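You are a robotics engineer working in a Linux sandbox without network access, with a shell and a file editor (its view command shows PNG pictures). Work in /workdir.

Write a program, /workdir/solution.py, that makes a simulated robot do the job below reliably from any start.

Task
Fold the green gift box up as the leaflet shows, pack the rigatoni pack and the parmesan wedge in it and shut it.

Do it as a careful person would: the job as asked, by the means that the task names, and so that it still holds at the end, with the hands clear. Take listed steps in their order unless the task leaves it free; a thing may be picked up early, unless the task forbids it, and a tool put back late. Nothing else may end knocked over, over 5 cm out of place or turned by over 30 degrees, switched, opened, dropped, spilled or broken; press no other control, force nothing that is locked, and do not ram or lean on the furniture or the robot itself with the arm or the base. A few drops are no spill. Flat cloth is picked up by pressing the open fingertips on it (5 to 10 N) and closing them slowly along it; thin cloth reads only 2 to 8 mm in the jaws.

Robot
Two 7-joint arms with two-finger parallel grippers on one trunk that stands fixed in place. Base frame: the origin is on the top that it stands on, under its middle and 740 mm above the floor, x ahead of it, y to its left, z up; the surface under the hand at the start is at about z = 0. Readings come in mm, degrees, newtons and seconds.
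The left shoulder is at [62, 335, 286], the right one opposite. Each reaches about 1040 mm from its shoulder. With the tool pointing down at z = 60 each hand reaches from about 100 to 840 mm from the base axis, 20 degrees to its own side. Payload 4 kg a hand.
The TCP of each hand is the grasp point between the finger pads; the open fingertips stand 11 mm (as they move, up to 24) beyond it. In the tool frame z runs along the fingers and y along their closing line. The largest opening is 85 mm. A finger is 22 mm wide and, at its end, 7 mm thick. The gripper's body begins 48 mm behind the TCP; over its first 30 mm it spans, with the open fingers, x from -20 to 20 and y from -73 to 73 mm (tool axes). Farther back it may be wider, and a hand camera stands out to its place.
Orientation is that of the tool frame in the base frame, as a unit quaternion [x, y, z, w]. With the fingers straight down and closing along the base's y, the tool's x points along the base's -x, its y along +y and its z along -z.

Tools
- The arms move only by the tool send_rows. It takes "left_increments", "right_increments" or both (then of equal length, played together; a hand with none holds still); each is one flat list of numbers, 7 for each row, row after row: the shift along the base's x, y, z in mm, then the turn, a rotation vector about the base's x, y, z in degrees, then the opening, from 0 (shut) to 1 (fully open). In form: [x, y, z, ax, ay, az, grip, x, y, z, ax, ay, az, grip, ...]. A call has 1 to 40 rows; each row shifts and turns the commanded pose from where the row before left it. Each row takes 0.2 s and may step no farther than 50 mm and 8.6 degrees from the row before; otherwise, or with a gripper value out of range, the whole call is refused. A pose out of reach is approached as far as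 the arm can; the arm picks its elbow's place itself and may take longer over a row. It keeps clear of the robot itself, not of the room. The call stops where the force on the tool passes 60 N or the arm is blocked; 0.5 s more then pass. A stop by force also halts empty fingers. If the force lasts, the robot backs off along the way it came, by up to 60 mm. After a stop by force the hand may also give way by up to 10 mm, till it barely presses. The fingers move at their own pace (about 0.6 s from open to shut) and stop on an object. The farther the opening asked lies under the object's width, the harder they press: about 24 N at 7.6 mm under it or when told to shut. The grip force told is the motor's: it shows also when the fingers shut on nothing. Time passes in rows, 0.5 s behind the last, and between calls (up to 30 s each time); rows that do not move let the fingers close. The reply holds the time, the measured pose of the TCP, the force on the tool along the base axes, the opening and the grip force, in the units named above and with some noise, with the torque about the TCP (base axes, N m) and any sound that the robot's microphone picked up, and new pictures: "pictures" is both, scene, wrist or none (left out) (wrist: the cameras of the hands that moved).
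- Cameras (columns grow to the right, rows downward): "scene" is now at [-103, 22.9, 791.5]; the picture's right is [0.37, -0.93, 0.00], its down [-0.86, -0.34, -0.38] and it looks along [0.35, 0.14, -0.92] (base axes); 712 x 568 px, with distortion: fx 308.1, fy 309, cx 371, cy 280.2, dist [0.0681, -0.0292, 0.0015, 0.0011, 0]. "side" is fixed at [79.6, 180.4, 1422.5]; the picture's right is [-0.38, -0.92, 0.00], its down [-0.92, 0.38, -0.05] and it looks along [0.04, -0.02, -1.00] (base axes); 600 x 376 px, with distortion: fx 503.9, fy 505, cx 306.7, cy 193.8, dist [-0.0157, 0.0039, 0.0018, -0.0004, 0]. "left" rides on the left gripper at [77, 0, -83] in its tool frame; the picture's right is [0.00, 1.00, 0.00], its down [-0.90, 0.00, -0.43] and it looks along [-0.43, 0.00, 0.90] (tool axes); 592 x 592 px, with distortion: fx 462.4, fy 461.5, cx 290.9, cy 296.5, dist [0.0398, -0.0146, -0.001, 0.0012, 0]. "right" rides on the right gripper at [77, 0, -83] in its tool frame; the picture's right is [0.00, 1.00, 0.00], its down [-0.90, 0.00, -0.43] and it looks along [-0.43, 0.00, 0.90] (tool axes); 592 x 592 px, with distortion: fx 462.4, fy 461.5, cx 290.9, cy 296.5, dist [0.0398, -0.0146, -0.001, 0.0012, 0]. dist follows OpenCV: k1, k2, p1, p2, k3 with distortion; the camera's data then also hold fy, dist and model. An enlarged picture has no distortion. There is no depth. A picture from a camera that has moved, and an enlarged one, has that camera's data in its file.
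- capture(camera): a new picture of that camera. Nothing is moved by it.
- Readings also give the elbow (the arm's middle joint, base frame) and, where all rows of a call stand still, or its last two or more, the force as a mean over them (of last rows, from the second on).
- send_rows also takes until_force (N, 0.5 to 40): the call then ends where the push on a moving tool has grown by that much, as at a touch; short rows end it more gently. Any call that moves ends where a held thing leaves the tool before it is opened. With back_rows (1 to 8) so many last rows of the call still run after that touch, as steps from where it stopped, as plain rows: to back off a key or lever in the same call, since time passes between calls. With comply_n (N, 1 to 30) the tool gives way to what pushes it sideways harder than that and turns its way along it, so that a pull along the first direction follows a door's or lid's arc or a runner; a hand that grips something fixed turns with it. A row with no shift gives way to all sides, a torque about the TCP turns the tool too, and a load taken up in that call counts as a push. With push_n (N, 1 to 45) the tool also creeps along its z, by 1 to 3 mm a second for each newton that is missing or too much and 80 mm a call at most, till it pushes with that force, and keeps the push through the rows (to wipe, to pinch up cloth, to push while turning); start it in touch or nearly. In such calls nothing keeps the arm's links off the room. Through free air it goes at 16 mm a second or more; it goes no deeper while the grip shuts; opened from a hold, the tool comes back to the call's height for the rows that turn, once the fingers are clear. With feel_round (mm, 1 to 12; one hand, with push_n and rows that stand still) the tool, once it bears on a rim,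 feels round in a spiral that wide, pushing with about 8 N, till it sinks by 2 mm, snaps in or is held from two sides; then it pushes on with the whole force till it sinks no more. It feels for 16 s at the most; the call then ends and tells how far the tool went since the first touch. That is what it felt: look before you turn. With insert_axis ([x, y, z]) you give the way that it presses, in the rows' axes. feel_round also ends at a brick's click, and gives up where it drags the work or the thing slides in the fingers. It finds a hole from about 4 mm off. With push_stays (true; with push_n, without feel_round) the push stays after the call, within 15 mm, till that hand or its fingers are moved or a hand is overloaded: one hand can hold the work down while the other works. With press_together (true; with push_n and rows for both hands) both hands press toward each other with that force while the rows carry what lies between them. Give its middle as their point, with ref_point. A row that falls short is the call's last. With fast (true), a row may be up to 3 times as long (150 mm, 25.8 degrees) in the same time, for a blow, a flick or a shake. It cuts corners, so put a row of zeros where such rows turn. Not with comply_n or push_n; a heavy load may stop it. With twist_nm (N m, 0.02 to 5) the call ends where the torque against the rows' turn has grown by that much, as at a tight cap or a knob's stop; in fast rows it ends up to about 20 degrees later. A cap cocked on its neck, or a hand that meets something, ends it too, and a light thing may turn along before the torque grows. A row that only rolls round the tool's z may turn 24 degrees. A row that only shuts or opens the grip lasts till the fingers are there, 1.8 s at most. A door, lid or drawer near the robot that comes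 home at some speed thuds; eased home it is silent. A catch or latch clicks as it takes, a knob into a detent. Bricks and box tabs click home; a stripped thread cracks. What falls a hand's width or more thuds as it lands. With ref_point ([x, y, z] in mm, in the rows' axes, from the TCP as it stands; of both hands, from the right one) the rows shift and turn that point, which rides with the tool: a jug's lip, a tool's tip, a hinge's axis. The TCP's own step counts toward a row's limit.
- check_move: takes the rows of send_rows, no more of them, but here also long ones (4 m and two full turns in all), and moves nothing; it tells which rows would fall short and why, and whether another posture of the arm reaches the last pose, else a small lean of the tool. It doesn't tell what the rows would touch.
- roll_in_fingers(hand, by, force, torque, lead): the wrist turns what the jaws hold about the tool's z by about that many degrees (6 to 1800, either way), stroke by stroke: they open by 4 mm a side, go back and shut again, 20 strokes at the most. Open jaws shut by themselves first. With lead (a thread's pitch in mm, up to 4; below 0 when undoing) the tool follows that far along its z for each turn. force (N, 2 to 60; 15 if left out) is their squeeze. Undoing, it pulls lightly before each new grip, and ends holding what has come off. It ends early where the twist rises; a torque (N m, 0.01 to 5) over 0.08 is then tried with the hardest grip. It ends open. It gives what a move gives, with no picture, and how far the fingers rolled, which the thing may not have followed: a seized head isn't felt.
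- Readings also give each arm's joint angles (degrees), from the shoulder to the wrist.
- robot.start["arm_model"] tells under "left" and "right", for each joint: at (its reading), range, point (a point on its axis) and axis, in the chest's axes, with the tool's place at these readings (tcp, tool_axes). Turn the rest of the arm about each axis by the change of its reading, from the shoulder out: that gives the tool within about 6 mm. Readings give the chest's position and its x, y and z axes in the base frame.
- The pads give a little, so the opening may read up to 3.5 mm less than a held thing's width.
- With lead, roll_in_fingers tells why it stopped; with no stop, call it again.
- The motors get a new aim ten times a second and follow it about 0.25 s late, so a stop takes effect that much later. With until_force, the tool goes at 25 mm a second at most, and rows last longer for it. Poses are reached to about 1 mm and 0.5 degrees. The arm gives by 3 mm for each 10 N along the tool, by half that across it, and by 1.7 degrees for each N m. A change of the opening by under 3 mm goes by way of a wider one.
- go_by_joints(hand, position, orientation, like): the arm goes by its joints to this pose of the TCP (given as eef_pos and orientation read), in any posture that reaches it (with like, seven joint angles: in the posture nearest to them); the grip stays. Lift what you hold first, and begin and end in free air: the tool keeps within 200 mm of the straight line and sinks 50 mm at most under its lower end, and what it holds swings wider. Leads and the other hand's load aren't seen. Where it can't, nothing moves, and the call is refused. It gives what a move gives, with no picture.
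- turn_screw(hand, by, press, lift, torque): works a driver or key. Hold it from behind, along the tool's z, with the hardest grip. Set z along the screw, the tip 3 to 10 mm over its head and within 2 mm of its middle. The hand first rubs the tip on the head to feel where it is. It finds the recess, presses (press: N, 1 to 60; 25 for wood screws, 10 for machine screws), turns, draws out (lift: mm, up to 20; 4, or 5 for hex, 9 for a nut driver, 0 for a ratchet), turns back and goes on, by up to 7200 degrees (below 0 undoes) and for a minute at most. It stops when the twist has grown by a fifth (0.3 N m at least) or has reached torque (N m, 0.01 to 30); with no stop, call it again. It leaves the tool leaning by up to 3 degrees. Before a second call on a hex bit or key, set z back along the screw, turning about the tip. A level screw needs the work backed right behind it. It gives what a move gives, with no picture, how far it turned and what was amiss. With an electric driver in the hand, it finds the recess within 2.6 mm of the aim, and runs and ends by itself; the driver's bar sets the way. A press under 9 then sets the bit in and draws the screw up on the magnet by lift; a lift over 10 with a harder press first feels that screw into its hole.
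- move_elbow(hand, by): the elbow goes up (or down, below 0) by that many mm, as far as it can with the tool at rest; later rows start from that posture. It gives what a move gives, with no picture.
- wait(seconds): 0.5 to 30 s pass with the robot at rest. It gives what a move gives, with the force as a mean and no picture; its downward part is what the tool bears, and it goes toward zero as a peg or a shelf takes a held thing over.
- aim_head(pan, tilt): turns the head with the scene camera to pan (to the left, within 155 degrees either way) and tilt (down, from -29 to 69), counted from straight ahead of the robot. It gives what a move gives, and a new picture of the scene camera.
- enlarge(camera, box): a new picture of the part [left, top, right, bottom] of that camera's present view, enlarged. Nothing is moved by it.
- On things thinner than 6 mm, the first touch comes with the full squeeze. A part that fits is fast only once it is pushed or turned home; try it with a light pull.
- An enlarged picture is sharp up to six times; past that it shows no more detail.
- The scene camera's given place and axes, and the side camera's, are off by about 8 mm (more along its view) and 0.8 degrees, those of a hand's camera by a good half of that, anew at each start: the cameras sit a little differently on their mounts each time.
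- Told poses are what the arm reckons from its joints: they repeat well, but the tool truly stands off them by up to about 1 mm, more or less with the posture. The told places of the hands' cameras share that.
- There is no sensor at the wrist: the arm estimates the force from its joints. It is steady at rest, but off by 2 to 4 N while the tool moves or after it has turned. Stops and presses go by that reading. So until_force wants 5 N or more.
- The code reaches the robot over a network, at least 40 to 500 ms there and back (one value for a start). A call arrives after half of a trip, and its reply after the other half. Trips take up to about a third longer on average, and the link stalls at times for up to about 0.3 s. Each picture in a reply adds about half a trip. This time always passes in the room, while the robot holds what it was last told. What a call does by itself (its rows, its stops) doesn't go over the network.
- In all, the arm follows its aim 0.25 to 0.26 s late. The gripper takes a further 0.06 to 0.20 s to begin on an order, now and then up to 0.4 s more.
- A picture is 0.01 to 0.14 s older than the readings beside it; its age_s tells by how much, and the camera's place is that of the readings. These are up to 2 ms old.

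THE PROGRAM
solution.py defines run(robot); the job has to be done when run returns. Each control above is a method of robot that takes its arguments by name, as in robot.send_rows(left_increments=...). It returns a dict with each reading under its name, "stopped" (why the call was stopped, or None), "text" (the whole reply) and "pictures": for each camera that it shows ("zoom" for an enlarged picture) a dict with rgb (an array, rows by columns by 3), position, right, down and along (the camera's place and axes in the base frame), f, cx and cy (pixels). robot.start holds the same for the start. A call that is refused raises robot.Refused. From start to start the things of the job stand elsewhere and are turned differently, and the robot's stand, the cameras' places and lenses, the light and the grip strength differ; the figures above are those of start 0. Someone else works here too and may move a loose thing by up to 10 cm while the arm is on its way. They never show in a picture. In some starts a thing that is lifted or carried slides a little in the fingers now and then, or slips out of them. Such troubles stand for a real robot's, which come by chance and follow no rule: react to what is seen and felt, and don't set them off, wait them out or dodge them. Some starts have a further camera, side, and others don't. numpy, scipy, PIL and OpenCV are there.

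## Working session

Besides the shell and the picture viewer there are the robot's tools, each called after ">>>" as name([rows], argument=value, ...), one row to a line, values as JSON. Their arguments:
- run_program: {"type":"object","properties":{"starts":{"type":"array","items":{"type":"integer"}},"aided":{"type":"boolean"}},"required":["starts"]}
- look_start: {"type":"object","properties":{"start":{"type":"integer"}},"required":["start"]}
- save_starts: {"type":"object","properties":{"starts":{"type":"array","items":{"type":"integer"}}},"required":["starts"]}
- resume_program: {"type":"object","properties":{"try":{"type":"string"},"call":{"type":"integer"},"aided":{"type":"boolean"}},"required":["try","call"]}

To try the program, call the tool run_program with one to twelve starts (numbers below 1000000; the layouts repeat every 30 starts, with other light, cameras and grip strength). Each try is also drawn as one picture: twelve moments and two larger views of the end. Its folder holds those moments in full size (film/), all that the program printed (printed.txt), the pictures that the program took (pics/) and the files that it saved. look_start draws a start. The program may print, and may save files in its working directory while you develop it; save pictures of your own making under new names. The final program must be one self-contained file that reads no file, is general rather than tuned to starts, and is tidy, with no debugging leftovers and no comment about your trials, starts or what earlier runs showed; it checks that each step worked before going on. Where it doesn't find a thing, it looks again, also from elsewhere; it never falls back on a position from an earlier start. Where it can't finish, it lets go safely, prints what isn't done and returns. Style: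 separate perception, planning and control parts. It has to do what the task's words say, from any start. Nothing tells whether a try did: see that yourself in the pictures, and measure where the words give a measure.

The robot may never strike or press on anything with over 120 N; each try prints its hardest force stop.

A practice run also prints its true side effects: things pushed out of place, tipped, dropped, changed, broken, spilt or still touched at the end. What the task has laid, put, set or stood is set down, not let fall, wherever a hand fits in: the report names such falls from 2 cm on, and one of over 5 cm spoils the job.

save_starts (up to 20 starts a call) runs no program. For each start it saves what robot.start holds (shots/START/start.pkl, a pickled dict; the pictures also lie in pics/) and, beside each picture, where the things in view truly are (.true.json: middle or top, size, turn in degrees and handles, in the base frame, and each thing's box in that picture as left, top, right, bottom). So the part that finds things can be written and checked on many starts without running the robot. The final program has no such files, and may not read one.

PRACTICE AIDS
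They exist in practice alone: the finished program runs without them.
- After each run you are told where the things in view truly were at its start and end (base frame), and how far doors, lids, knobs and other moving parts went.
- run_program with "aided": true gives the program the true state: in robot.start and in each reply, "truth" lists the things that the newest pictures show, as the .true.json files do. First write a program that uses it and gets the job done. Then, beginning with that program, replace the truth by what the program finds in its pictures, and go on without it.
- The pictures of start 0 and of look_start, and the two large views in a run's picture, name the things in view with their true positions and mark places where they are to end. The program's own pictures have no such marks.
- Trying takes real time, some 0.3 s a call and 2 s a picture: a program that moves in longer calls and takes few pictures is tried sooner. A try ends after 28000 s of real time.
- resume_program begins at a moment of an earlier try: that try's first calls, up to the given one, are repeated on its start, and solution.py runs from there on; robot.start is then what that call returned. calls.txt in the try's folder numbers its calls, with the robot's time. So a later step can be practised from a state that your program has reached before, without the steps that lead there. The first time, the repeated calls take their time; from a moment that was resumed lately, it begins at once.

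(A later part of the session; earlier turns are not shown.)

View /workdir/dev/ov0.png

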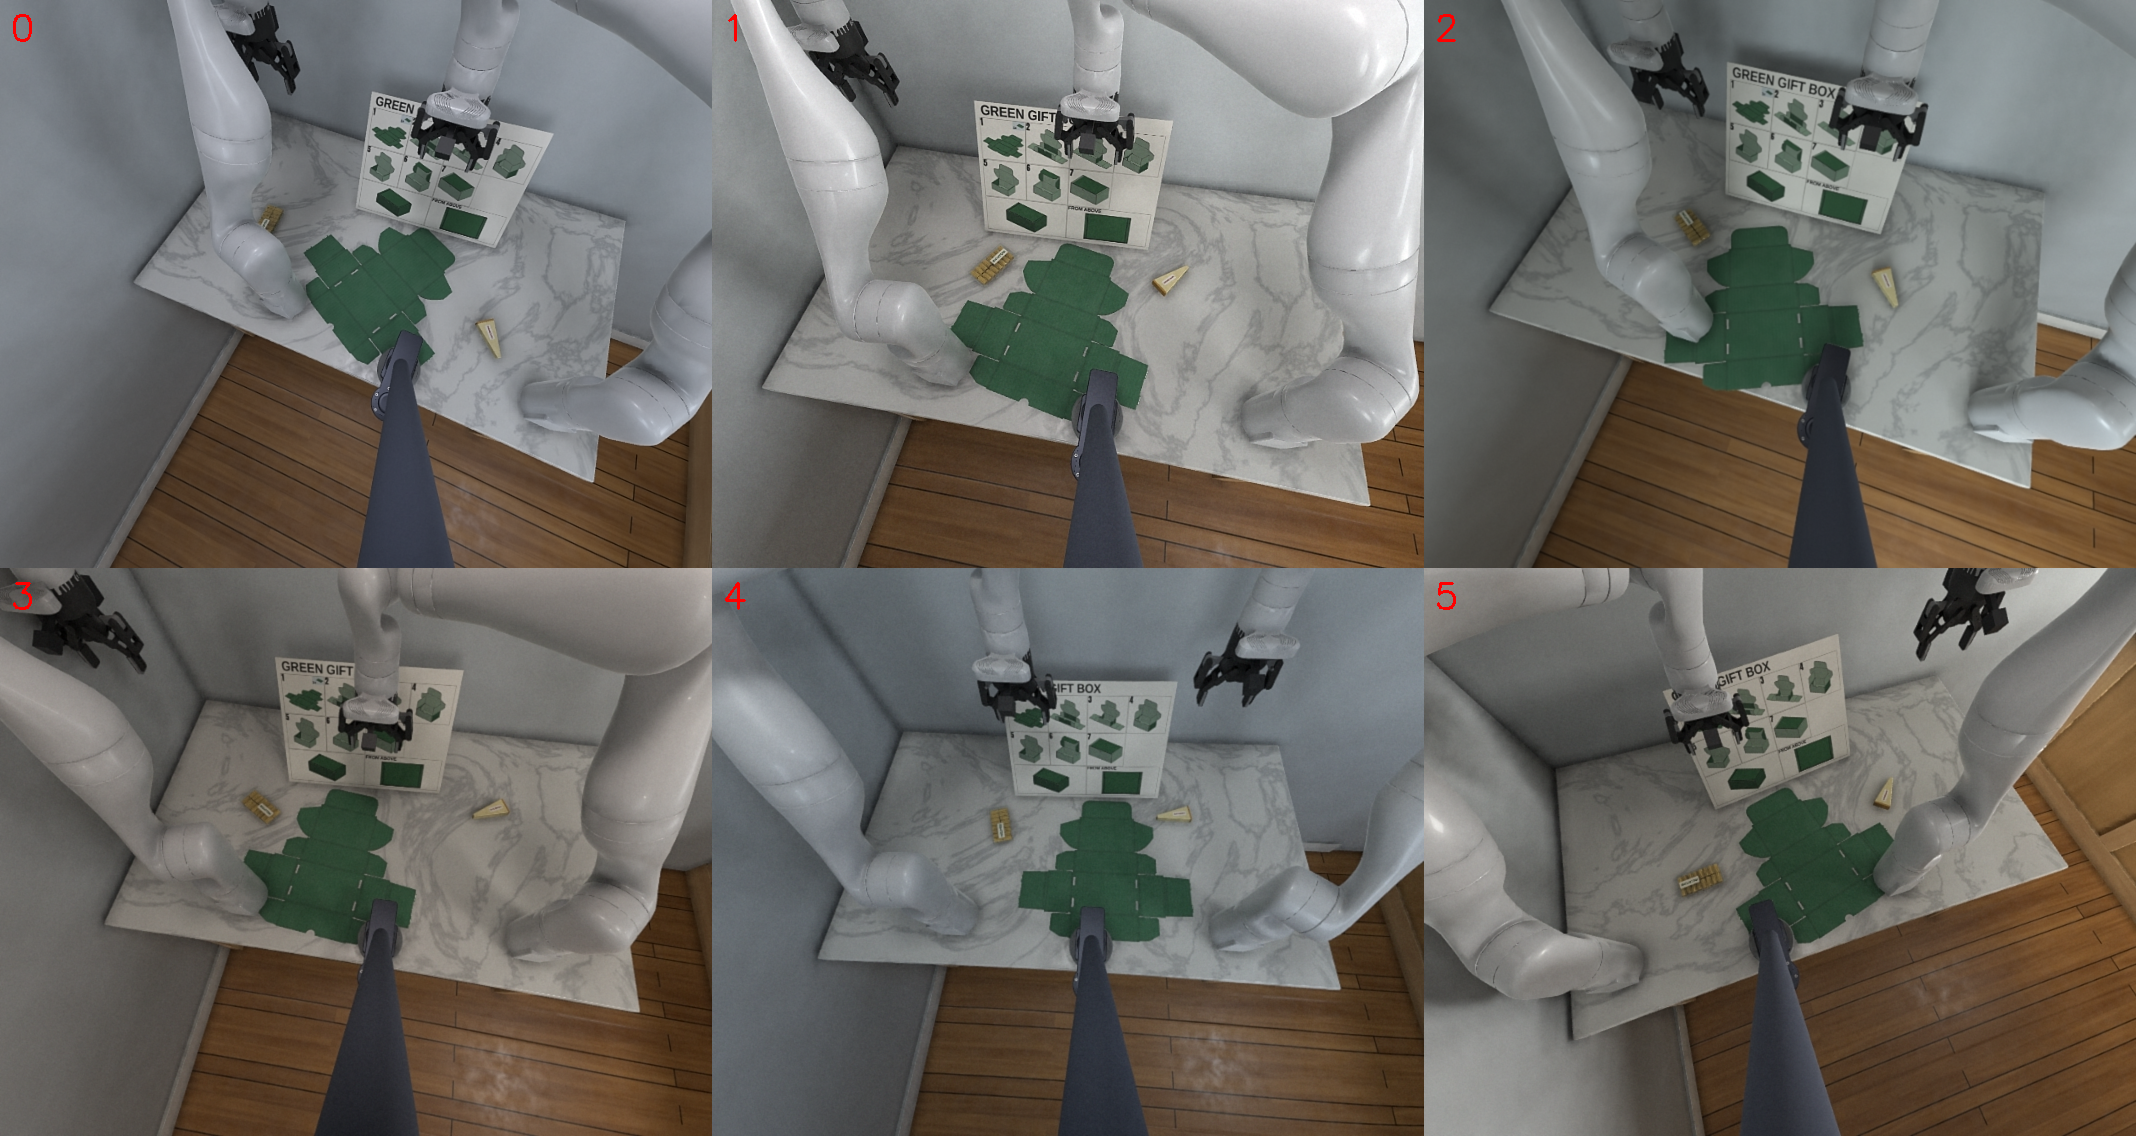

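View /workdir/dev/ov1.png

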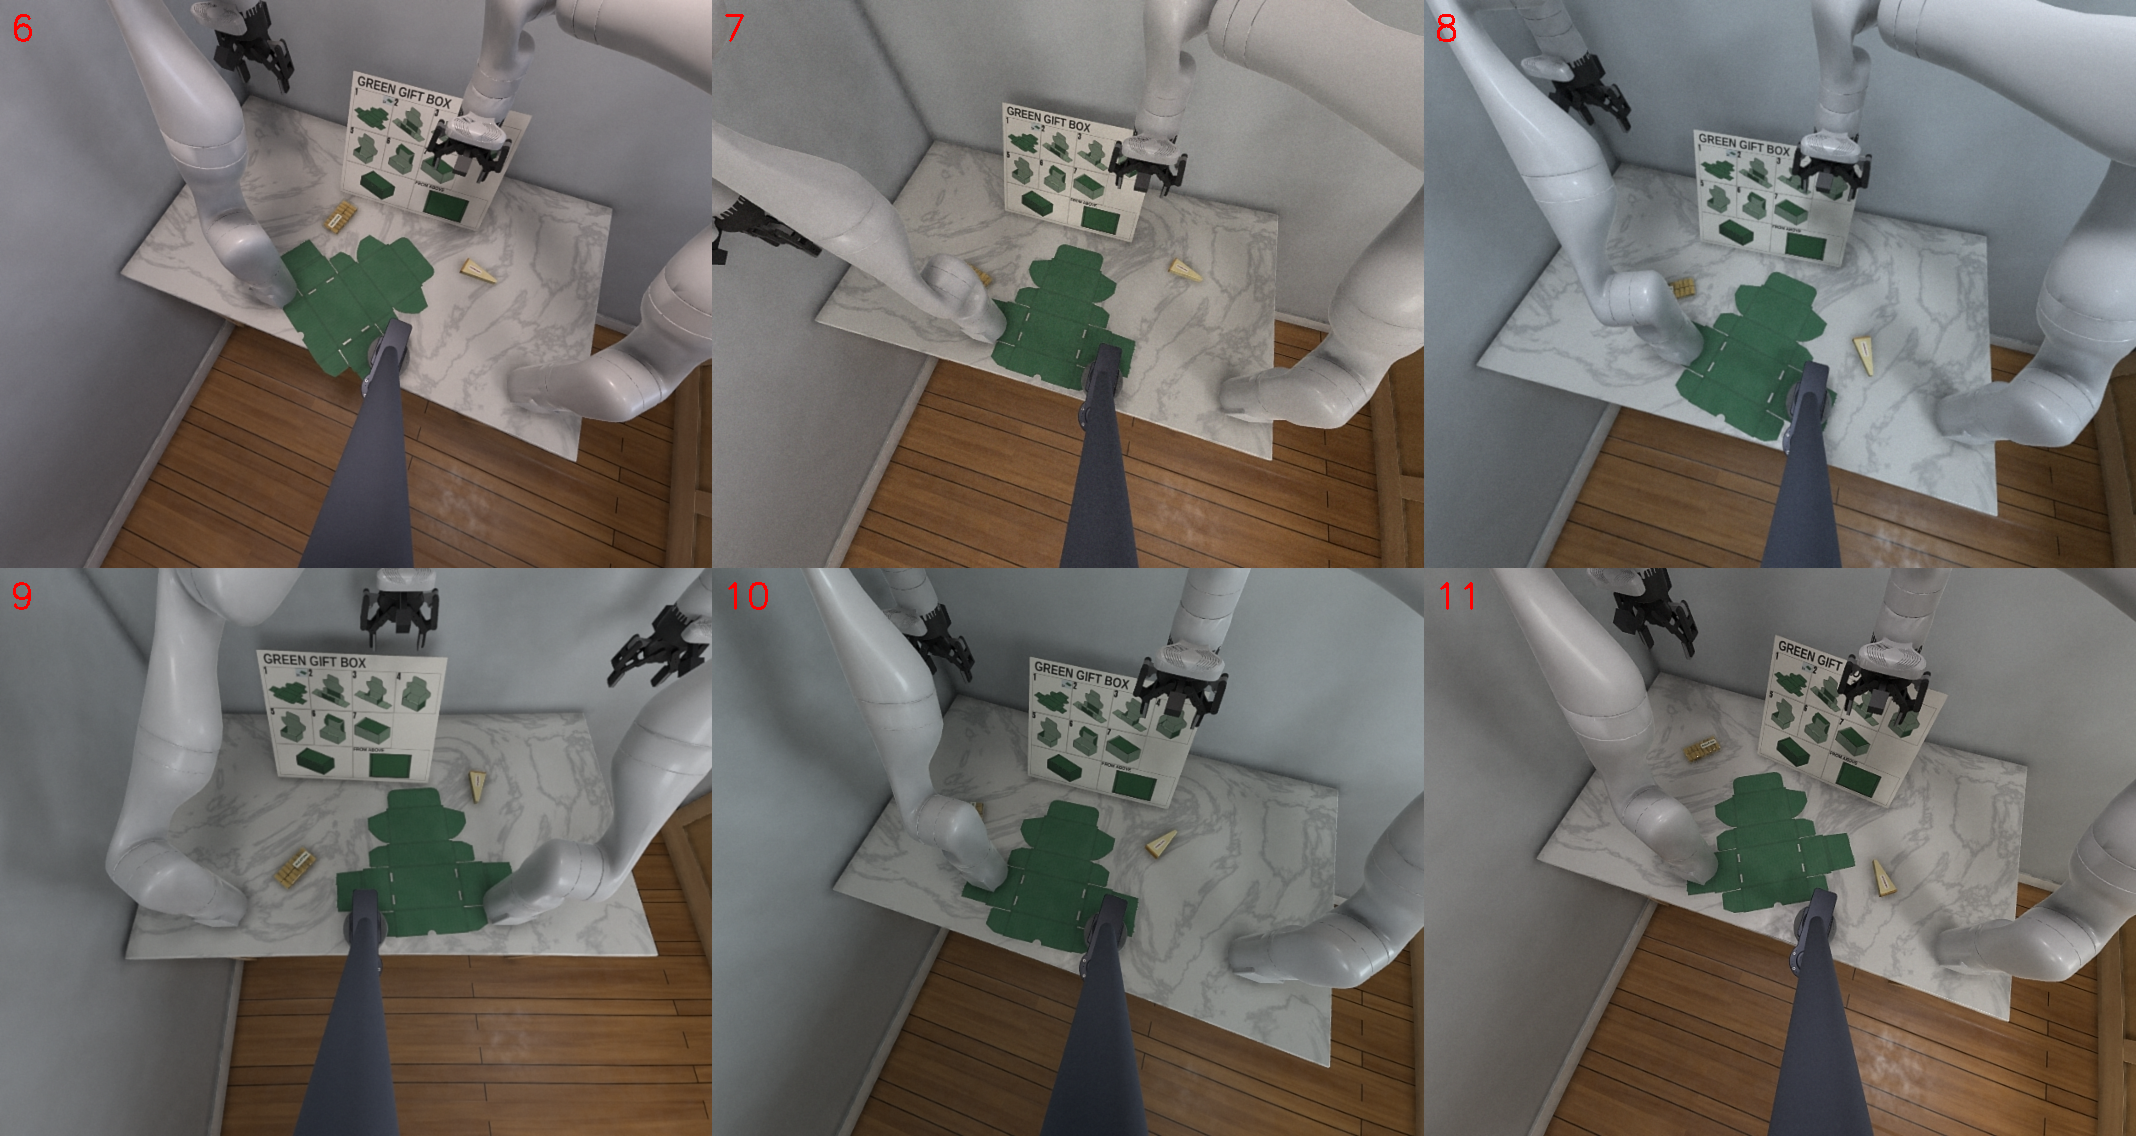

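```bash
cd /workdir; cat > solution.py <<'E'
import numpy as np
from PIL import Image
def run(robot):
    print([m for m in dir(robot) if not m.startswith('_')])
    r=robot.aim_head(pan=0,tilt=55)
    print(r['text'])
    r=robot.send_rows(left_increments=[0,40,20,0,0,0,1]*5,right_increments=[0,-30,20,0,0,0,1]*5,pictures='both')
    print(r['text'])
    print(r.keys())
    print(r.get('truth'))
    r=robot.aim_head(pan=3,tilt=62)
    p=r['pictures']['scene']
    def proj(P):
        d=np.array(P)-p['position']
        return p['cx']+p['f']*d@p['right']/(d@p['along']),p['cy']+p['f']*d@p['down']/(d@p['along'])
    u,v=proj([500,35,140])
    print(u,v)
    robot.enlarge(camera='scene',box=[u-100,v-80,u+100,v+80])
    for du in(-45,45):
        for dv in(-32,32):
            robot.enlarge(camera='scene',box=[u+du-55,v+dv-44,u+du+55,v+dv+44])
    u,v=proj([180,-31,0])
    robot.enlarge(camera='scene',box=[u-110,v-90,u+110,v+90])
E
```

```text
(no output)
```

>>> run_program(starts=[4], aided=true)

```text
start 4: the program ran to its end; ended at 5 s after 9 calls; force stops 0; side effects: none; picture: runs/003_start4/film.png
truly, at the start (base frame, mm): green gift box middle [136.0, -31.0, 2.0], turned -90.0 degrees; rigatoni pack middle [317.0, 268.0, 10.0], turned -164.0 degrees; green gift box inside top [140.0, -31.0, 3.0], turned -90.0 degrees; parmesan wedge middle [370.0, -218.0, 9.0], turned 100.0 degrees; leaflet middle [521.0, 35.0, 133.0], turned -88.0 degrees; green gift box left lid wing middle [306.0, 70.0, 2.0], turned to 0.0 degrees (shut 90.0, open 0.0); green gift box tuck flap middle [386.0, -30.0, 2.0], turned to -0.0 degrees (shut 90.0, open 0.0); green gift box left back ear middle [220.0, 78.0, 2.0], turned to 0.0 degrees (shut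 90.0, open 0.0); green gift box right lid wing middle [306.0, -131.0, 2.0], turned to 0.0 degrees (shut 90.0, open 0.0); green gift box lid middle [306.0, -30.0, 2.0], turned to -0.0 degrees (shut 90.0, open 0.0); green gift box back wall middle [222.0, -31.0, 2.0], turned to -0.0 degrees (shut 90.0, open 0.0); green gift box left inner wall middle [136.0, 158.0, 2.0], turned to 0.0 degrees (shut 90.0, open 0.0); green gift box left wall top middle [136.0, 124.0, 2.0], turned to 0.0 degrees (shut 90.0, open 0.0); green gift box right back ear middle [221.0, -139.0, 2.0], turned to 0.0 degrees (shut 90.0, open 0.0); green gift box left outer wall middle [136.0, 89.0, 2.0], turned to -0.0 degrees (shut 90.0, open 0.0)
truly, at the end (base frame, mm): green gift box middle [136.0, -31.0, 2.0], turned -90.0 degrees; rigatoni pack middle [317.0, 268.0, 10.0], turned -164.0 degrees; green gift box inside top [140.0, -31.0, 3.0], turned -90.0 degrees; parmesan wedge middle [370.0, -218.0, 9.0], turned 100.0 degrees
truly, parts that move: green gift box left lid wing turns from 90 (shut) to 0 (open) degrees: 0 at the start, 0 to 0 on the way, 0 at the end; green gift box tuck flap turns from 90 (shut) to 0 (open) degrees: -0 at the start, -0 to -0 on the way, -0 at the end; green gift box left back ear turns from 90 (shut) to 0 (open) degrees: 0 at the start, 0 to 0 on the way, 0 at the end; green gift box right lid wing turns from 90 (shut) to 0 (open) degrees: 0 at the start, 0 to 0 on the way, 0 at the end; green gift box lid turns from 90 (shut) to 0 (open) degrees: -0 at the start, -0 to -0 on the way, -0 at the end; green gift box back wall turns from 90 (shut) to 0 (open) degrees: -0 at the start, -0 to -0 on the way, -0 at the end; green gift box left inner wall turns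 from 90 (shut) to 0 (open) degrees: 0 at the start, 0 to 0 on the way, 0 at the end; green gift box left wall top turns from 90 (shut) to 0 (open) degrees: 0 at the start, 0 to 0 on the way, 0 at the end
ip_width: 85.1
left_grasp_force: 0.1
left_joint angles: [-4.3, 18.0, -37.5, 92.3, 11.3, 73.6, 144.9]
left_elbow: [185.1, 346.0, 687.0]
right_eef_pos: [481.4, -252.6, 302.3]
right_orientation: [0.001, 1.0, 0.0, 0.001]
right_contact_force: [0.1, -0.1, -0.1]
right_moment: [0.0, 0.04, -0.02]
right_grip_width: 85.1
right_grasp_force: 0.0
right_joint angles: [-33.4, 35.7, -76.4, 85.5, 34.7, 85.7, 137.0]
right_elbow: [254.9, -471.1, 630.9]
chest position: [0.1, 0.0, 285.8]
chest axes: [[1.0, 0.0, 0.0], [0.0, 1.0, 0.0], [0.0, 0.0, 1.0]]
head pan, tilt: [-0.1, 55.0]
time: 3.1
left_eef_pos: [428.3, 367.2, 390.8]
left_orientation: [0.0, 1.0, -0.001, 0.001]
left_contact_force: [-0.3, -1.2, -1.2]
left_moment: [0.27, 0.07, -0.07]
left_grip_width: 85.1
left_grasp_force: 0.1
left_joint angles: [-46.8, 12.8, -52.2, 81.7, 10.0, 90.3, 175.4]
left_elbow: [114.9, 399.8, 697.0]
right_eef_pos: [481.1, -403.4, 402.2]
right_orientation: [0.001, 1.0, 0.002, 0.001]
right_contact_force: [0.0, -0.1, -0.3]
right_moment: [0.08, 0.03, -0.29]
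right_grip_width: 85.1
right_grasp_force: 0.0
right_joint angles: [-51.1, 33.9, -81.6, 69.0, 34.3, 102.6, 159.6]
right_elbow: [196.0, -515.0, 639.0]
left joints allow a turn about the tool's z of: [0.0, -360.0]
right joints allow a turn about the tool's z of: [360.0, -30.0]
chest position: [0.1, 0.0, 285.8]
chest axes: [[1.0, 0.0, 0.0], [0.0, 1.0, 0.0], [0.0, 0.0, 1.0]]
head pan, tilt: [-0.1, 55.0]
dict_keys(['stopped', 'text', 'time', 'left_eef_pos', 'left_orientation', 'left_contact_force', 'left_moment', 'left_grip_width', 'left_grasp_force', 'left_joint angles', 'left_elbow', 'right_eef_pos', 'right_orientation', 'right_contact_force', 'right_moment', 'right_grip_width', 'right_grasp_force', 'right_joint angles', 'right_elbow', "left joints allow a turn about the tool's z of", "right joints allow a turn about the tool's z of", 'chest position', 'chest axes', 'head pan, tilt', 'truth', 'pictures'])
[{'name': 'green gift box', 'centre': [136.0, -31.0, 2.0], 'size': [176.0, 108.0, 3.0], 'yaw': -90.0, 'tilt': 0, 'foot_top_z': [0.0, 3.0]}, {'name': 'rigatoni pack', 'centre': [317.0, 268.0, 10.0], 'size': [110.0, 54.0, 19.0], 'yaw': -164.0, 'tilt': 0, 'foot_top_z': [0.0, 19.0]}, {'name': 'green gift box inside', 'top': [140.0, -31.0, 3.0], 'size': [132.0, 81.0], 'yaw': -90.0}, {'name': 'parmesan wedge', 'centre': [370.0, -218.0, 9.0], 'size': [94.0, 44.0, 18.0], 'yaw': 100.0, 'tilt': 0, 'foot_top_z': [0.0, 18.0]}]
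370.77050818858584 202.33823602982432
```

```bash
cd /workdir; ls -R runs/003_start4; cat runs/003_start4/calls.txt; head -c 600 runs/003_start4/printed.txt
```

```text
runs/003_start4:
calls.txt
film
film.png
pics
printed.txt
solution.py

runs/003_start4/film:
00_0s.png
01_0s.png
02_1s.png
03_1s.png
04_1s.png
05_3s.png
06_3s.png
07_4s.png
08_4s.png
09_4s.png
10_5s.png
11_5s.png

runs/003_start4/pics:
000_left.json
000_left.png
000_right.json
000_right.png
000_scene.json
000_scene.png
000_side.json
000_side.png
001_scene.json
001_scene.png
002_left.json
002_left.png
002_right.json
002_right.png
002_scene.json
002_scene.png
003_scene.json
003_scene.png
004_zoom.json
004_zoom.png
005_zoom.json
005_zoom.png
006_zoom.json
006_zoom.png
007_zoom.json
007_zoom.png
008_zoom.json
008_zoom.png
009_zoom.json
009_zoom.png
1 1.2 s aim_head
2 3.1 s send_rows
3 4.4 s aim_head
4 4.5 s enlarge
5 4.6 s enlarge
6 4.7 s enlarge
7 4.8 s enlarge
8 4.9 s enlarge
9 5.0 s enlarge
['Refused', 'start']
time: 1.2
left_eef_pos: [428.4, 167.1, 290.3]
left_orientation: [0.0, 1.0, 0.0, 0.0]
left_contact_force: [0.2, 0.7, 0.0]
left_moment: [-0.1, 0.02, -0.02]
left_grip_width: 85.1
left_grasp_force: 0.1
left_joint angles: [-4.3, 18.0, -37.5, 92.3, 11.3, 73.6, 144.9]
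left_elbow: [185.1, 346.0, 687.0]
right_eef_pos: [481.4, -252.6, 302.3]
right_orientation: [0.001, 1.0, 0.0, 0.001]
right_contact_force: [0.1, -0.1, -0.1]
right_moment: [0.0, 0.04, -0.02]
right_grip_width: 85.1
right_grasp_force: 0.0
right_joint angles: [-33.4, 35.7, -76.4, 85.5, 34.7, 85.7, 137.0]
right_elbow: [254
```

View /workdir/runs/003_start4/pics/004_zoom.png

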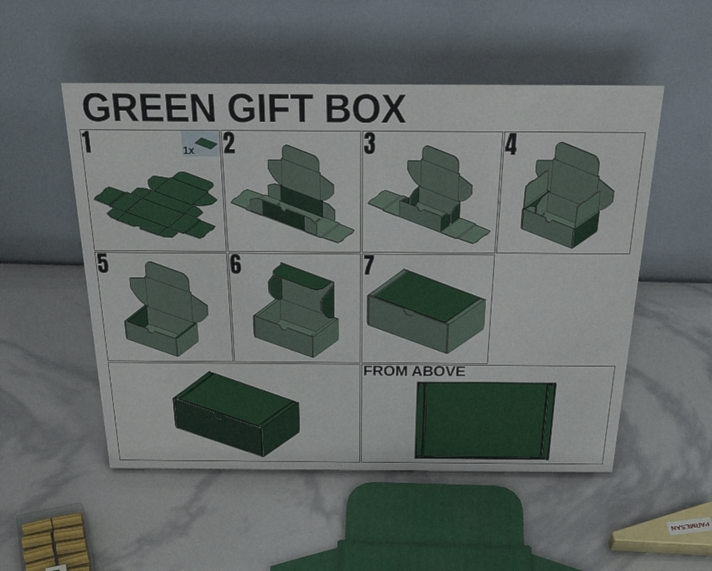

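View /workdir/runs/003_start4/pics/005_zoom.png

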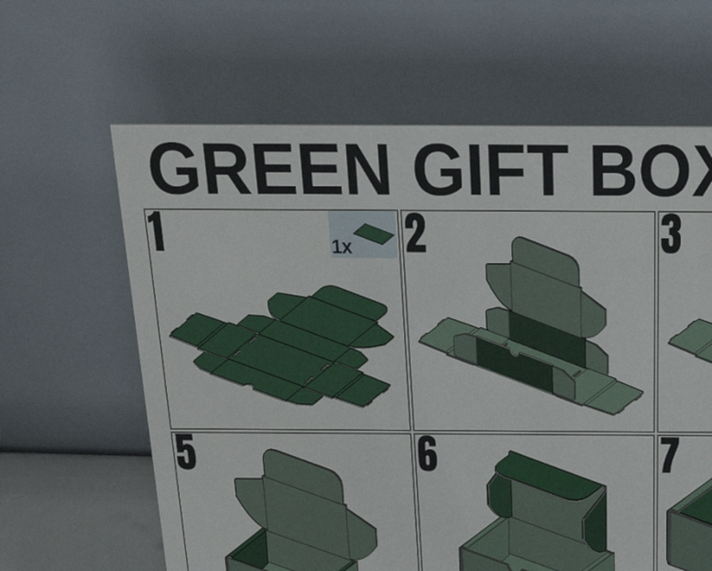

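View /workdir/runs/003_start4/pics/009_zoom.png

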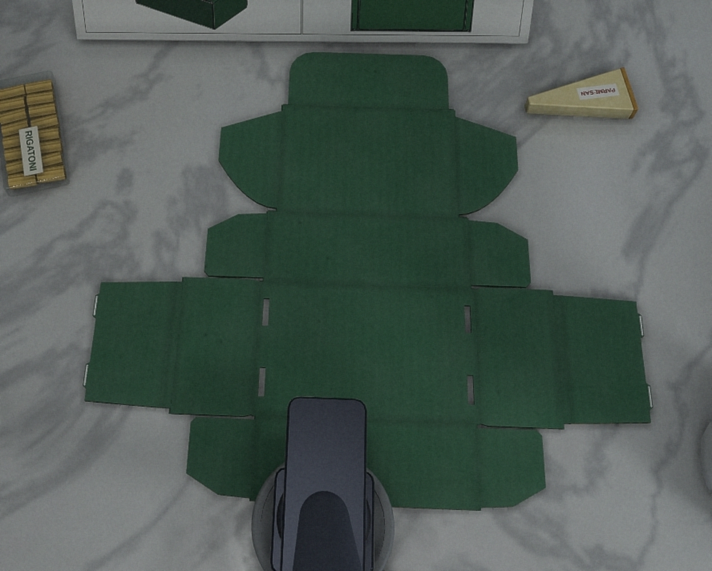

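View /workdir/runs/003_start4/film.png

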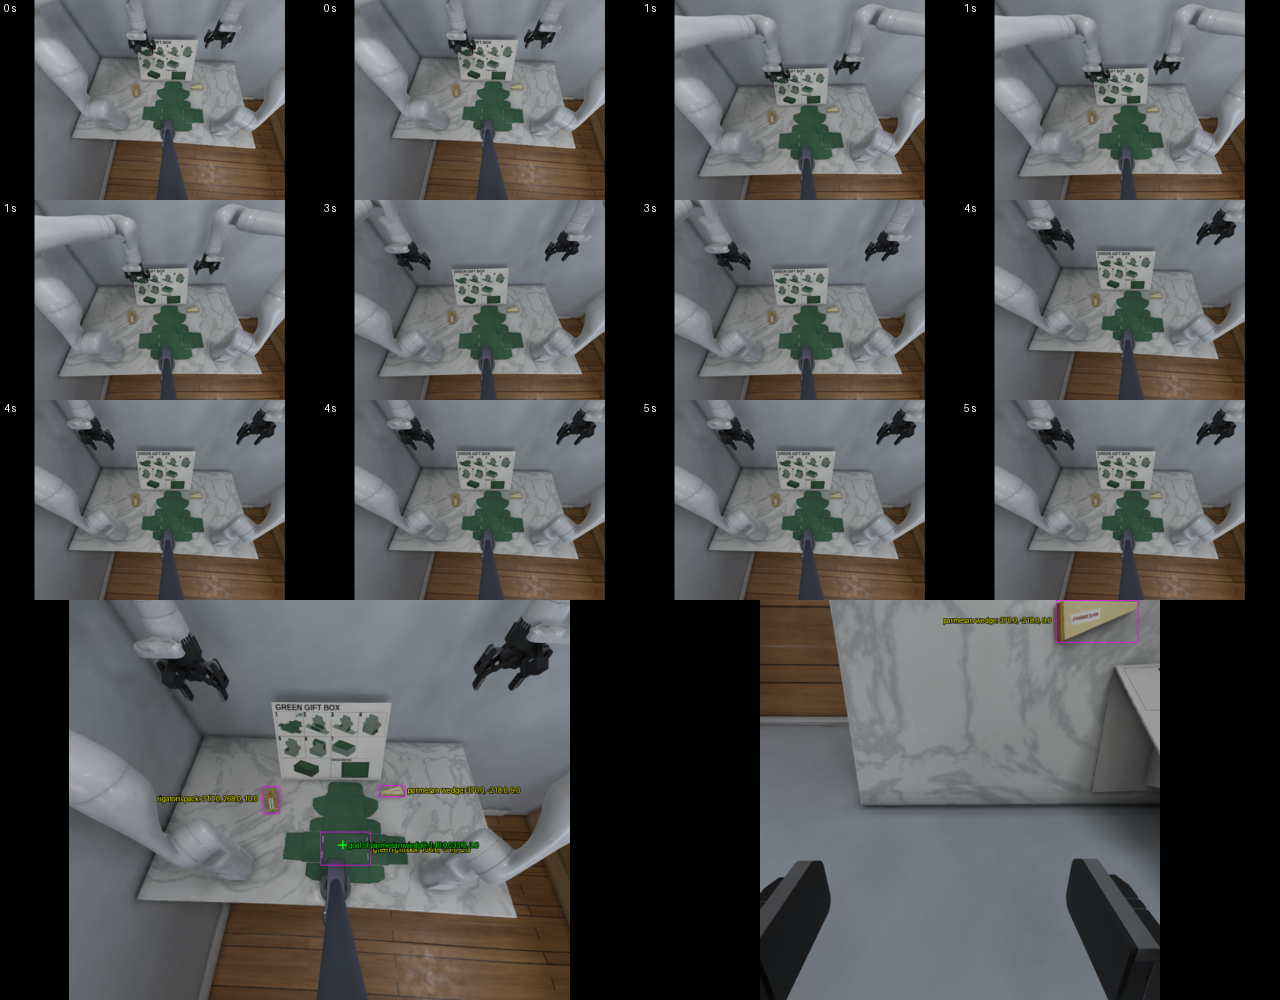

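```bash
cd /workdir; cat > dev/xlib.py <<'E'
import time, json
import numpy as np
from scipy.spatial.transform import Rotation as Rot
np.set_printoptions(precision=1, suppress=True, linewidth=200)
A = lambda *a: np.array(a, float)
def unit(v):
    v=np.asarray(v,float); return v/np.linalg.norm(v)
def rot(axis,deg): return Rot.from_rotvec(unit(axis)*np.radians(deg)).as_matrix()
def tool(z,x):
    z=unit(z); x=np.asarray(x,float); x=unit(x-z*(x@z)); return np.column_stack([x,np.cross(z,x),z])
DOWN=tool([0,0,-1],[-1,0,0])
H=('left','right')
class Ctl:
    def __init__(s,robot):
        s.robot=robot; s.r=robot.start; s.cmd={}; s.g={}
        for h in H:
            s.sync(h); s.g[h]=min(1,s.r[h+'_grip_width']/85)
    def pose(s,h): return np.array(s.r[h+'_eef_pos']),Rot.from_quat(s.r[h+'_orientation']).as_matrix()
    def sync(s,h): s.cmd[h]=s.pose(h)
    def F(s,h): return np.array(s.r[h+'_contact_force'])
    def rows(s,paths,step=40,turn=7.5):
        n=max(len(p) for p in paths.values())
        cur={h:(s.cmd[h][0],s.cmd[h][1],s.g[h]) for h in paths}
        out={h:[] for h in paths}
        for i in range(n):
            tg={}
            k=1
            for h,p in paths.items():
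                w=p[min(i,len(p)-1)]
                P=cur[h][0] if w[0] is None else np.asarray(w[0],float); R=cur[h][1] if len(w)<2 or w[1] is None else w[1]; g=cur[h][2] if len(w)<3 or w[2] is None else w[2]
                rv=Rot.from_matrix(R@cur[h][1].T).as_rotvec(degrees=True)
                tg[h]=(P,R,g,P-cur[h][0],rv)
                k=max(k,int(np.ceil(np.linalg.norm(P-cur[h][0])/step)),int(np.ceil(np.linalg.norm(rv)/turn)))
            for h,(P,R,g,d,rv) in tg.items():
                out[h]+=[[*(d/k),*(rv/k),g]]*k
                cur[h]=(P,R,g)
        return out,cur
    def move(s,step=40,turn=7.5,left=None,right=None,**kw):
        paths={h:(p if isinstance(p,list) else [p]) for h,p in (('left',left),('right',right)) if p is not None}
        out,cur=s.rows(paths,step,turn)
        n=len(next(iter(out.values())))
        pics=kw.pop('pictures',None)
        for a in range(0,n,40):
            k=dict(kw)
            if pics and a+40>=n: k['pictures']=pics
            s.r=s.robot.send_rows(**{h+'_increments':[round(float(x),4) for r in o[a:a+40] for x in r] for h,o in out.items()},**k)
            if s.r['stopped']: break
        for h in paths:
            s.cmd[h]=cur[h][:2]; s.g[h]=cur[h][2]
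            if s.r['stopped'] or 'push_n' in kw: s.sync(h)
        if s.r['stopped']: print('   STOPPED',s.r['stopped'])
        return s.r
    def joints(s,h,p,R,like=None):
        k={} if like is None else {'like':[float(x) for x in like]}
        s.r=s.robot.go_by_joints(hand=h,position=[float(x) for x in p],orientation=[float(x) for x in Rot.from_matrix(R).as_quat()],**k)
        s.cmd[h]=(np.asarray(p,float),R)
    def show(s,tag='',hs=H):
        o=f'{tag} t={s.r["time"]}'
        for h in hs:
            p,R=s.pose(h)
            e=np.linalg.norm(Rot.from_matrix(R@s.cmd[h][1].T).as_rotvec(degrees=True))
            o+=f' | {h[0]} p={p} err={p-s.cmd[h][0]} {e:.1f}d F={s.F(h)} w={s.r[h+"_grip_width"]} q={np.round(s.r[h+"_joint angles"]).astype(int)}'
        print(o)
        ex=[l for l in s.r['text'].split('\n') if not l.startswith(('time','left_','right_','chest','head pan','left joints allow','right joints allow'))]
        if ex: print('    ',ex)
    def truth(s,r=None):
        r=r or s.r
        o=[]
        for t in r.get('truth',[]):
            n=t['name'].replace('green gift box','').strip()
            if 'now' in t: o.append(f"{n}={t['now']:.0f}")
            elif n=='': o.append(f"BOX {t['centre']} yaw {t['yaw']} tilt {t['tilt']}")
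        print('    T:',', '.join(o))
    def zoom(s,cam,P,half):
        p=s.last(cam)
        d=np.array(P)-p['position']
        u,v=p['cx']+p['f']*d@p['right']/(d@p['along']),p['cy']+p['f']*d@p['down']/(d@p['along'])
        hh,ww=p['rgb'].shape[:2]; hv=half*hh/ww
        return s.robot.enlarge(camera=cam,box=[float(max(0,u-half)),float(max(0,v-hv)),float(min(ww,u+half)),float(min(hh,v+hv))])
    def last(s,cam):
        if cam=='scene' and getattr(s,'scene',None) is not None: return s.scene
        return s.robot.capture(camera=cam)['pictures'][cam]
    def head(s,pan,tilt):
        s.r=s.robot.aim_head(pan=pan,tilt=tilt); s.scene=s.r['pictures']['scene']
E
cat > dev/mk.sh <<'E'
#!/bin/bash
cat /workdir/dev/xlib.py - > /workdir/solution.py
E
chmod +x dev/mk.sh
dev/mk.sh <<'E'
def run(robot):
    c=Ctl(robot)
    t0=time.time()
    c.head(0,66)
    c.move(left=([330,150,290],DOWN,0),right=([300,-250,300],DOWN,0)); c.show('a')
    # look at own post with right cam : camera looks towards -x
    R=rot([0,0,1],90)@DOWN
    c.move(right=([250,-200,150],rot([1,0,0],20)@R),pictures='wrist'); c.show('b'); c.truth()
    R2=tool([-0.5,0.45,-0.6],[0,0,1]) 
    try:
        c.joints('right',[220,-140,200],R2); c.show('c')
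        robot.capture(camera='right')
    except robot.Refused as e: print(e)
    c.joints('right',[300,-250,250],DOWN); c.show('d')
    # top view of blank
    c.move(left=([200,0,250],rot([0,1,0],10)@DOWN),pictures='wrist'); c.show('e'); c.truth()
    c.move(left=([150,40,60],DOWN),pictures='wrist'); c.show('f'); c.truth()
    c.move(left=([150,30,35],DOWN)); c.show('g'); c.truth()
    for z in (30,28,27,26,25,24,23):
        c.move(left=([150,30,z],DOWN)); c.show('z%d'%z,['left'])
    c.move(left=(None,)); c.show('zero',['left'])
    c.move(left=[(None,)]*3); c.show('zero3',['left'])
    c.move(right=([300,-250,200],)); c.show('other')
    c.move(left=([150,30,24],DOWN)); c.show('up1',['left'])
    c.move(left=([150,30,60],DOWN)); c.show('up',['left'])
    c.move(right=([140,-300,60],)); c.show('r')
    c.move(right=([140,-280,30],)); c.show('r')
    print(time.time()-t0)
E
```

```text
(no output)
```

>>> run_program(starts=[4], aided=true)

```text
start 4: the program ran to its end; ended at 30 s after 23 calls; force stops 0; side effects: none; picture: runs/004_start4/film.png
truly, at the start (base frame, mm): green gift box middle [136.0, -31.0, 2.0], turned -90.0 degrees; rigatoni pack middle [317.0, 268.0, 10.0], turned -164.0 degrees; green gift box inside top [140.0, -31.0, 3.0], turned -90.0 degrees; parmesan wedge middle [370.0, -218.0, 9.0], turned 100.0 degrees; leaflet middle [521.0, 35.0, 133.0], turned -88.0 degrees; green gift box left lid wing middle [306.0, 70.0, 2.0], turned to 0.0 degrees (shut 90.0, open 0.0); green gift box tuck flap middle [386.0, -30.0, 2.0], turned to -0.0 degrees (shut 90.0, open 0.0); green gift box left back ear middle [220.0, 78.0, 2.0], turned to 0.0 degrees (shut 90.0, open 0.0); green gift box right lid wing middle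 [306.0, -131.0, 2.0], turned to 0.0 degrees (shut 90.0, open 0.0); green gift box lid middle [306.0, -30.0, 2.0], turned to -0.0 degrees (shut 90.0, open 0.0); green gift box back wall middle [222.0, -31.0, 2.0], turned to -0.0 degrees (shut 90.0, open 0.0); green gift box left inner wall middle [136.0, 158.0, 2.0], turned to 0.0 degrees (shut 90.0, open 0.0); green gift box left wall top middle [136.0, 124.0, 2.0], turned to 0.0 degrees (shut 90.0, open 0.0); green gift box right back ear middle [221.0, -139.0, 2.0], turned to 0.0 degrees (shut 90.0, open 0.0); green gift box left outer wall middle [136.0, 89.0, 2.0], turned to -0.0 degrees (shut 90.0, open 0.0)
truly, at the end (base frame, mm): green gift box middle [136.0, -31.0, 2.0], turned -90.0 degrees; rigatoni pack middle [317.0, 268.0, 10.0], turned -164.0 degrees; green gift box inside top [140.0, -31.0, 3.0], turned -90.0 degrees; parmesan wedge middle [370.0, -218.0, 9.0], turned 100.0 degrees; green gift box left outer wall middle [136.0, 89.0, 2.0], turned to 0.0 degrees (shut 90.0, open 0.0); green gift box left back ear middle [220.0, 78.0, 2.0], turned to 0.0 degrees (shut 90.0, open 0.0); green gift box back wall middle [222.0, -31.0, 2.0], turned to 0.0 degrees (shut 90.0, open 0.0); green gift box left wall top middle [136.0, 124.0, 2.0], turned to -0.0 degrees (shut 90.0, open 0.0); green gift box left front ear middle [52.0, 78.0, 2.0], turned to 0.0 degrees (shut 90.0, open 0.0); green gift box front wall middle [51.0, -31.0, 2.0], turned to 0.0 degrees (shut 90.0, open 0.0); green gift box left inner wall middle [136.0, 158.0, 2.0], turned to -0.0 degrees (shut 90.0, open 0.0); green gift box right inner wall middle [137.0, -220.0, 2.0], turned to -0.0 degrees (shut 90.0, open 0.0); green gift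 box left lid wing middle [306.0, 70.0, 2.0], turned to 0.0 degrees (shut 90.0, open 0.0); green gift box lid middle [306.0, -30.0, 2.0], turned to -0.0 degrees (shut 90.0, open 0.0); green gift box right wall top middle [137.0, -186.0, 2.0], turned to -0.0 degrees (shut 90.0, open 0.0); green gift box right back ear middle [221.0, -139.0, 2.0], turned to 0.0 degrees (shut 90.0, open 0.0)
truly, parts that move: green gift box left lid wing turns from 90 (shut) to 0 (open) degrees: 0 at the start, 0 to 0 on the way, 0 at the end; green gift box tuck flap turns from 90 (shut) to 0 (open) degrees: -0 at the start, -0 to -0 on the way, -0 at the end; green gift box left back ear turns from 90 (shut) to 0 (open) degrees: 0 at the start, 0 to 0 on the way, 0 at the end; green gift box right lid wing turns from 90 (shut) to 0 (open) degrees: 0 at the start, 0 to 0 on the way, 0 at the end; green gift box lid turns from 90 (shut) to 0 (open) degrees: -0 at the start, -0 to -0 on the way, -0 at the end; green gift box back wall turns from 90 (shut) to 0 (open) degrees: -0 at the start, -0 to -0 on the way, 0 at the end; green gift box left inner wall turns from 90 (shut) to 0 (open) degrees: 0 at the start, 0 to 0 on the way, -0 at the end; green gift box left wall top turns from 90 (shut) to 0 (open) degrees: 0 at the start, 0 to 0 on the way, -0 at the end
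ack wall=-0, left front ear=-0, front wall=0, left inner wall=0, left lid wing=0, lid=-0, right outer wall=-0, right back ear=0, right front ear=-0
z30 t=18.6 | l p=[149.7  30.8  29.4] err=[-0.3  0.8 -0.6] 0.3d F=[-1.  0. -1.] w=0.0 q=[ 57  35 -22 131  38  20  69]
z28 t=19.4 | l p=[149.5  29.6  27. ] err=[-0.5 -0.4 -1. ] 0.2d F=[-0.1 -0.7  0.2] w=0.0 q=[ 58  35 -21 131  38  20  68]
z27 t=20.2 | l p=[149.6  29.5  26.6] err=[-0.4 -0.5 -0.4] 0.3d F=[ 0.2 -1.   2. ] w=0.0 q=[ 58  35 -21 131  38  20  68]
z26 t=20.9 | l p=[149.6  29.6  26.6] err=[-0.4 -0.4  0.6] 0.3d F=[-0.1 -1.7  3.6] w=0.0 q=[ 58  35 -21 131  38  20  68]
z25 t=21.7 | l p=[149.6  29.6  26.5] err=[-0.4 -0.4  1.5] 0.3d F=[-0.2 -1.5  6.1] w=0.0 q=[ 58  35 -21 131  38  20  68]
z24 t=22.5 | l p=[149.5  29.4  26.7] err=[-0.5 -0.6  2.7] 0.3d F=[ 0.  -1.2  8.8] w=0.0 q=[ 58  35 -21 131  38  20  68]
z23 t=23.3 | l p=[149.5  29.4  26.7] err=[-0.5 -0.6  3.7] 0.3d F=[-0.3 -0.9 11.8] w=0.0 q=[ 58  35 -21 131  38  19  68]
zero t=24.0 | l p=[149.5  29.4  26.7] err=[-0.5 -0.6  3.7] 0.3d F=[-0.3 -0.9 11.8] w=0.0 q=[ 58  35 -21 131  38  19  68]
zero3 t=25.2 | l p=[149.5  29.4  26.7] err=[-0.5 -0.6  3.7] 0.3d F=[-0.2 -1.  11.9] w=0.0 q=[ 58  35 -21 131  38  19  68]
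other t=26.2 | l p=[149.5  29.4  26.7] err=[-0.5 -0.6  3.7] 0.3d F=[-0.6 -1.1 11.4] w=0.0 q=[ 58  35 -21 131  38  19  68] | r p=[ 300.1 -250.5  200.1] err=[ 0.1 -0.5  0.1] 0.3d F=[-0.6  0.  -0.7] w=0.0 q=[-55  17 -86 126  21  55 137]
up1 t=27.1 | l p=[149.5  29.4  26.7] err=[-0.5 -0.6  2.7] 0.3d F=[-0.1 -1.5  8.8] w=0.0 q=[ 58  35 -21 131  38  20  68]
up t=27.9 | l p=[149.7  30.6  58.9] err=[-0.3  0.6 -1.1] 0.4d F=[-0.8 -0.2 -1.3] w=0.0 q=[ 52  31 -28 130  34  26  72]
r t=29.4 | l p=[149.6  30.3  59.1] err=[-0.4  0.3 -0.9] 0.3d F=[-0.2 -0.8 -1.7] w=0.0 q=[ 52  31 -28 130  33  27  73] | r p=[ 224.4 -273.9  133.5] err=[84.4 26.1 73.5] 0.2d F=[ 0.1  0.9 -0.7] w=0.0 q=[-57  18 -88 145  29  38 126]
     ['right hand out of reach, approached as far as the arm can: row 3 (row 3: joint 4 at its end (1 is at the shoulder); short by 6.0 mm and 0.0 degrees)']
r t=30.3 | l p=[149.7  30.3  59.1] err=[-0.3  0.3 -0.9] 0.3d F=[-0.4 -1.1 -1.9] w=0.0 q=[ 52  31 -28 130  33  27  73] | r p=[ 224.7 -270.9  130.5] err=[ 84.7   9.1 100.5] 0.3d F=[-0.9  0.1 -1. ] w=0.0 q=[-54  21 -88 145  34  39 117]
     ['right hand out of reach, approached as far as the arm can: row 1 (row 1: joint 4 at its end (1 is at the shoulder); short by 32.0 mm and 0.0 degrees)']
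24.337833166122437
```

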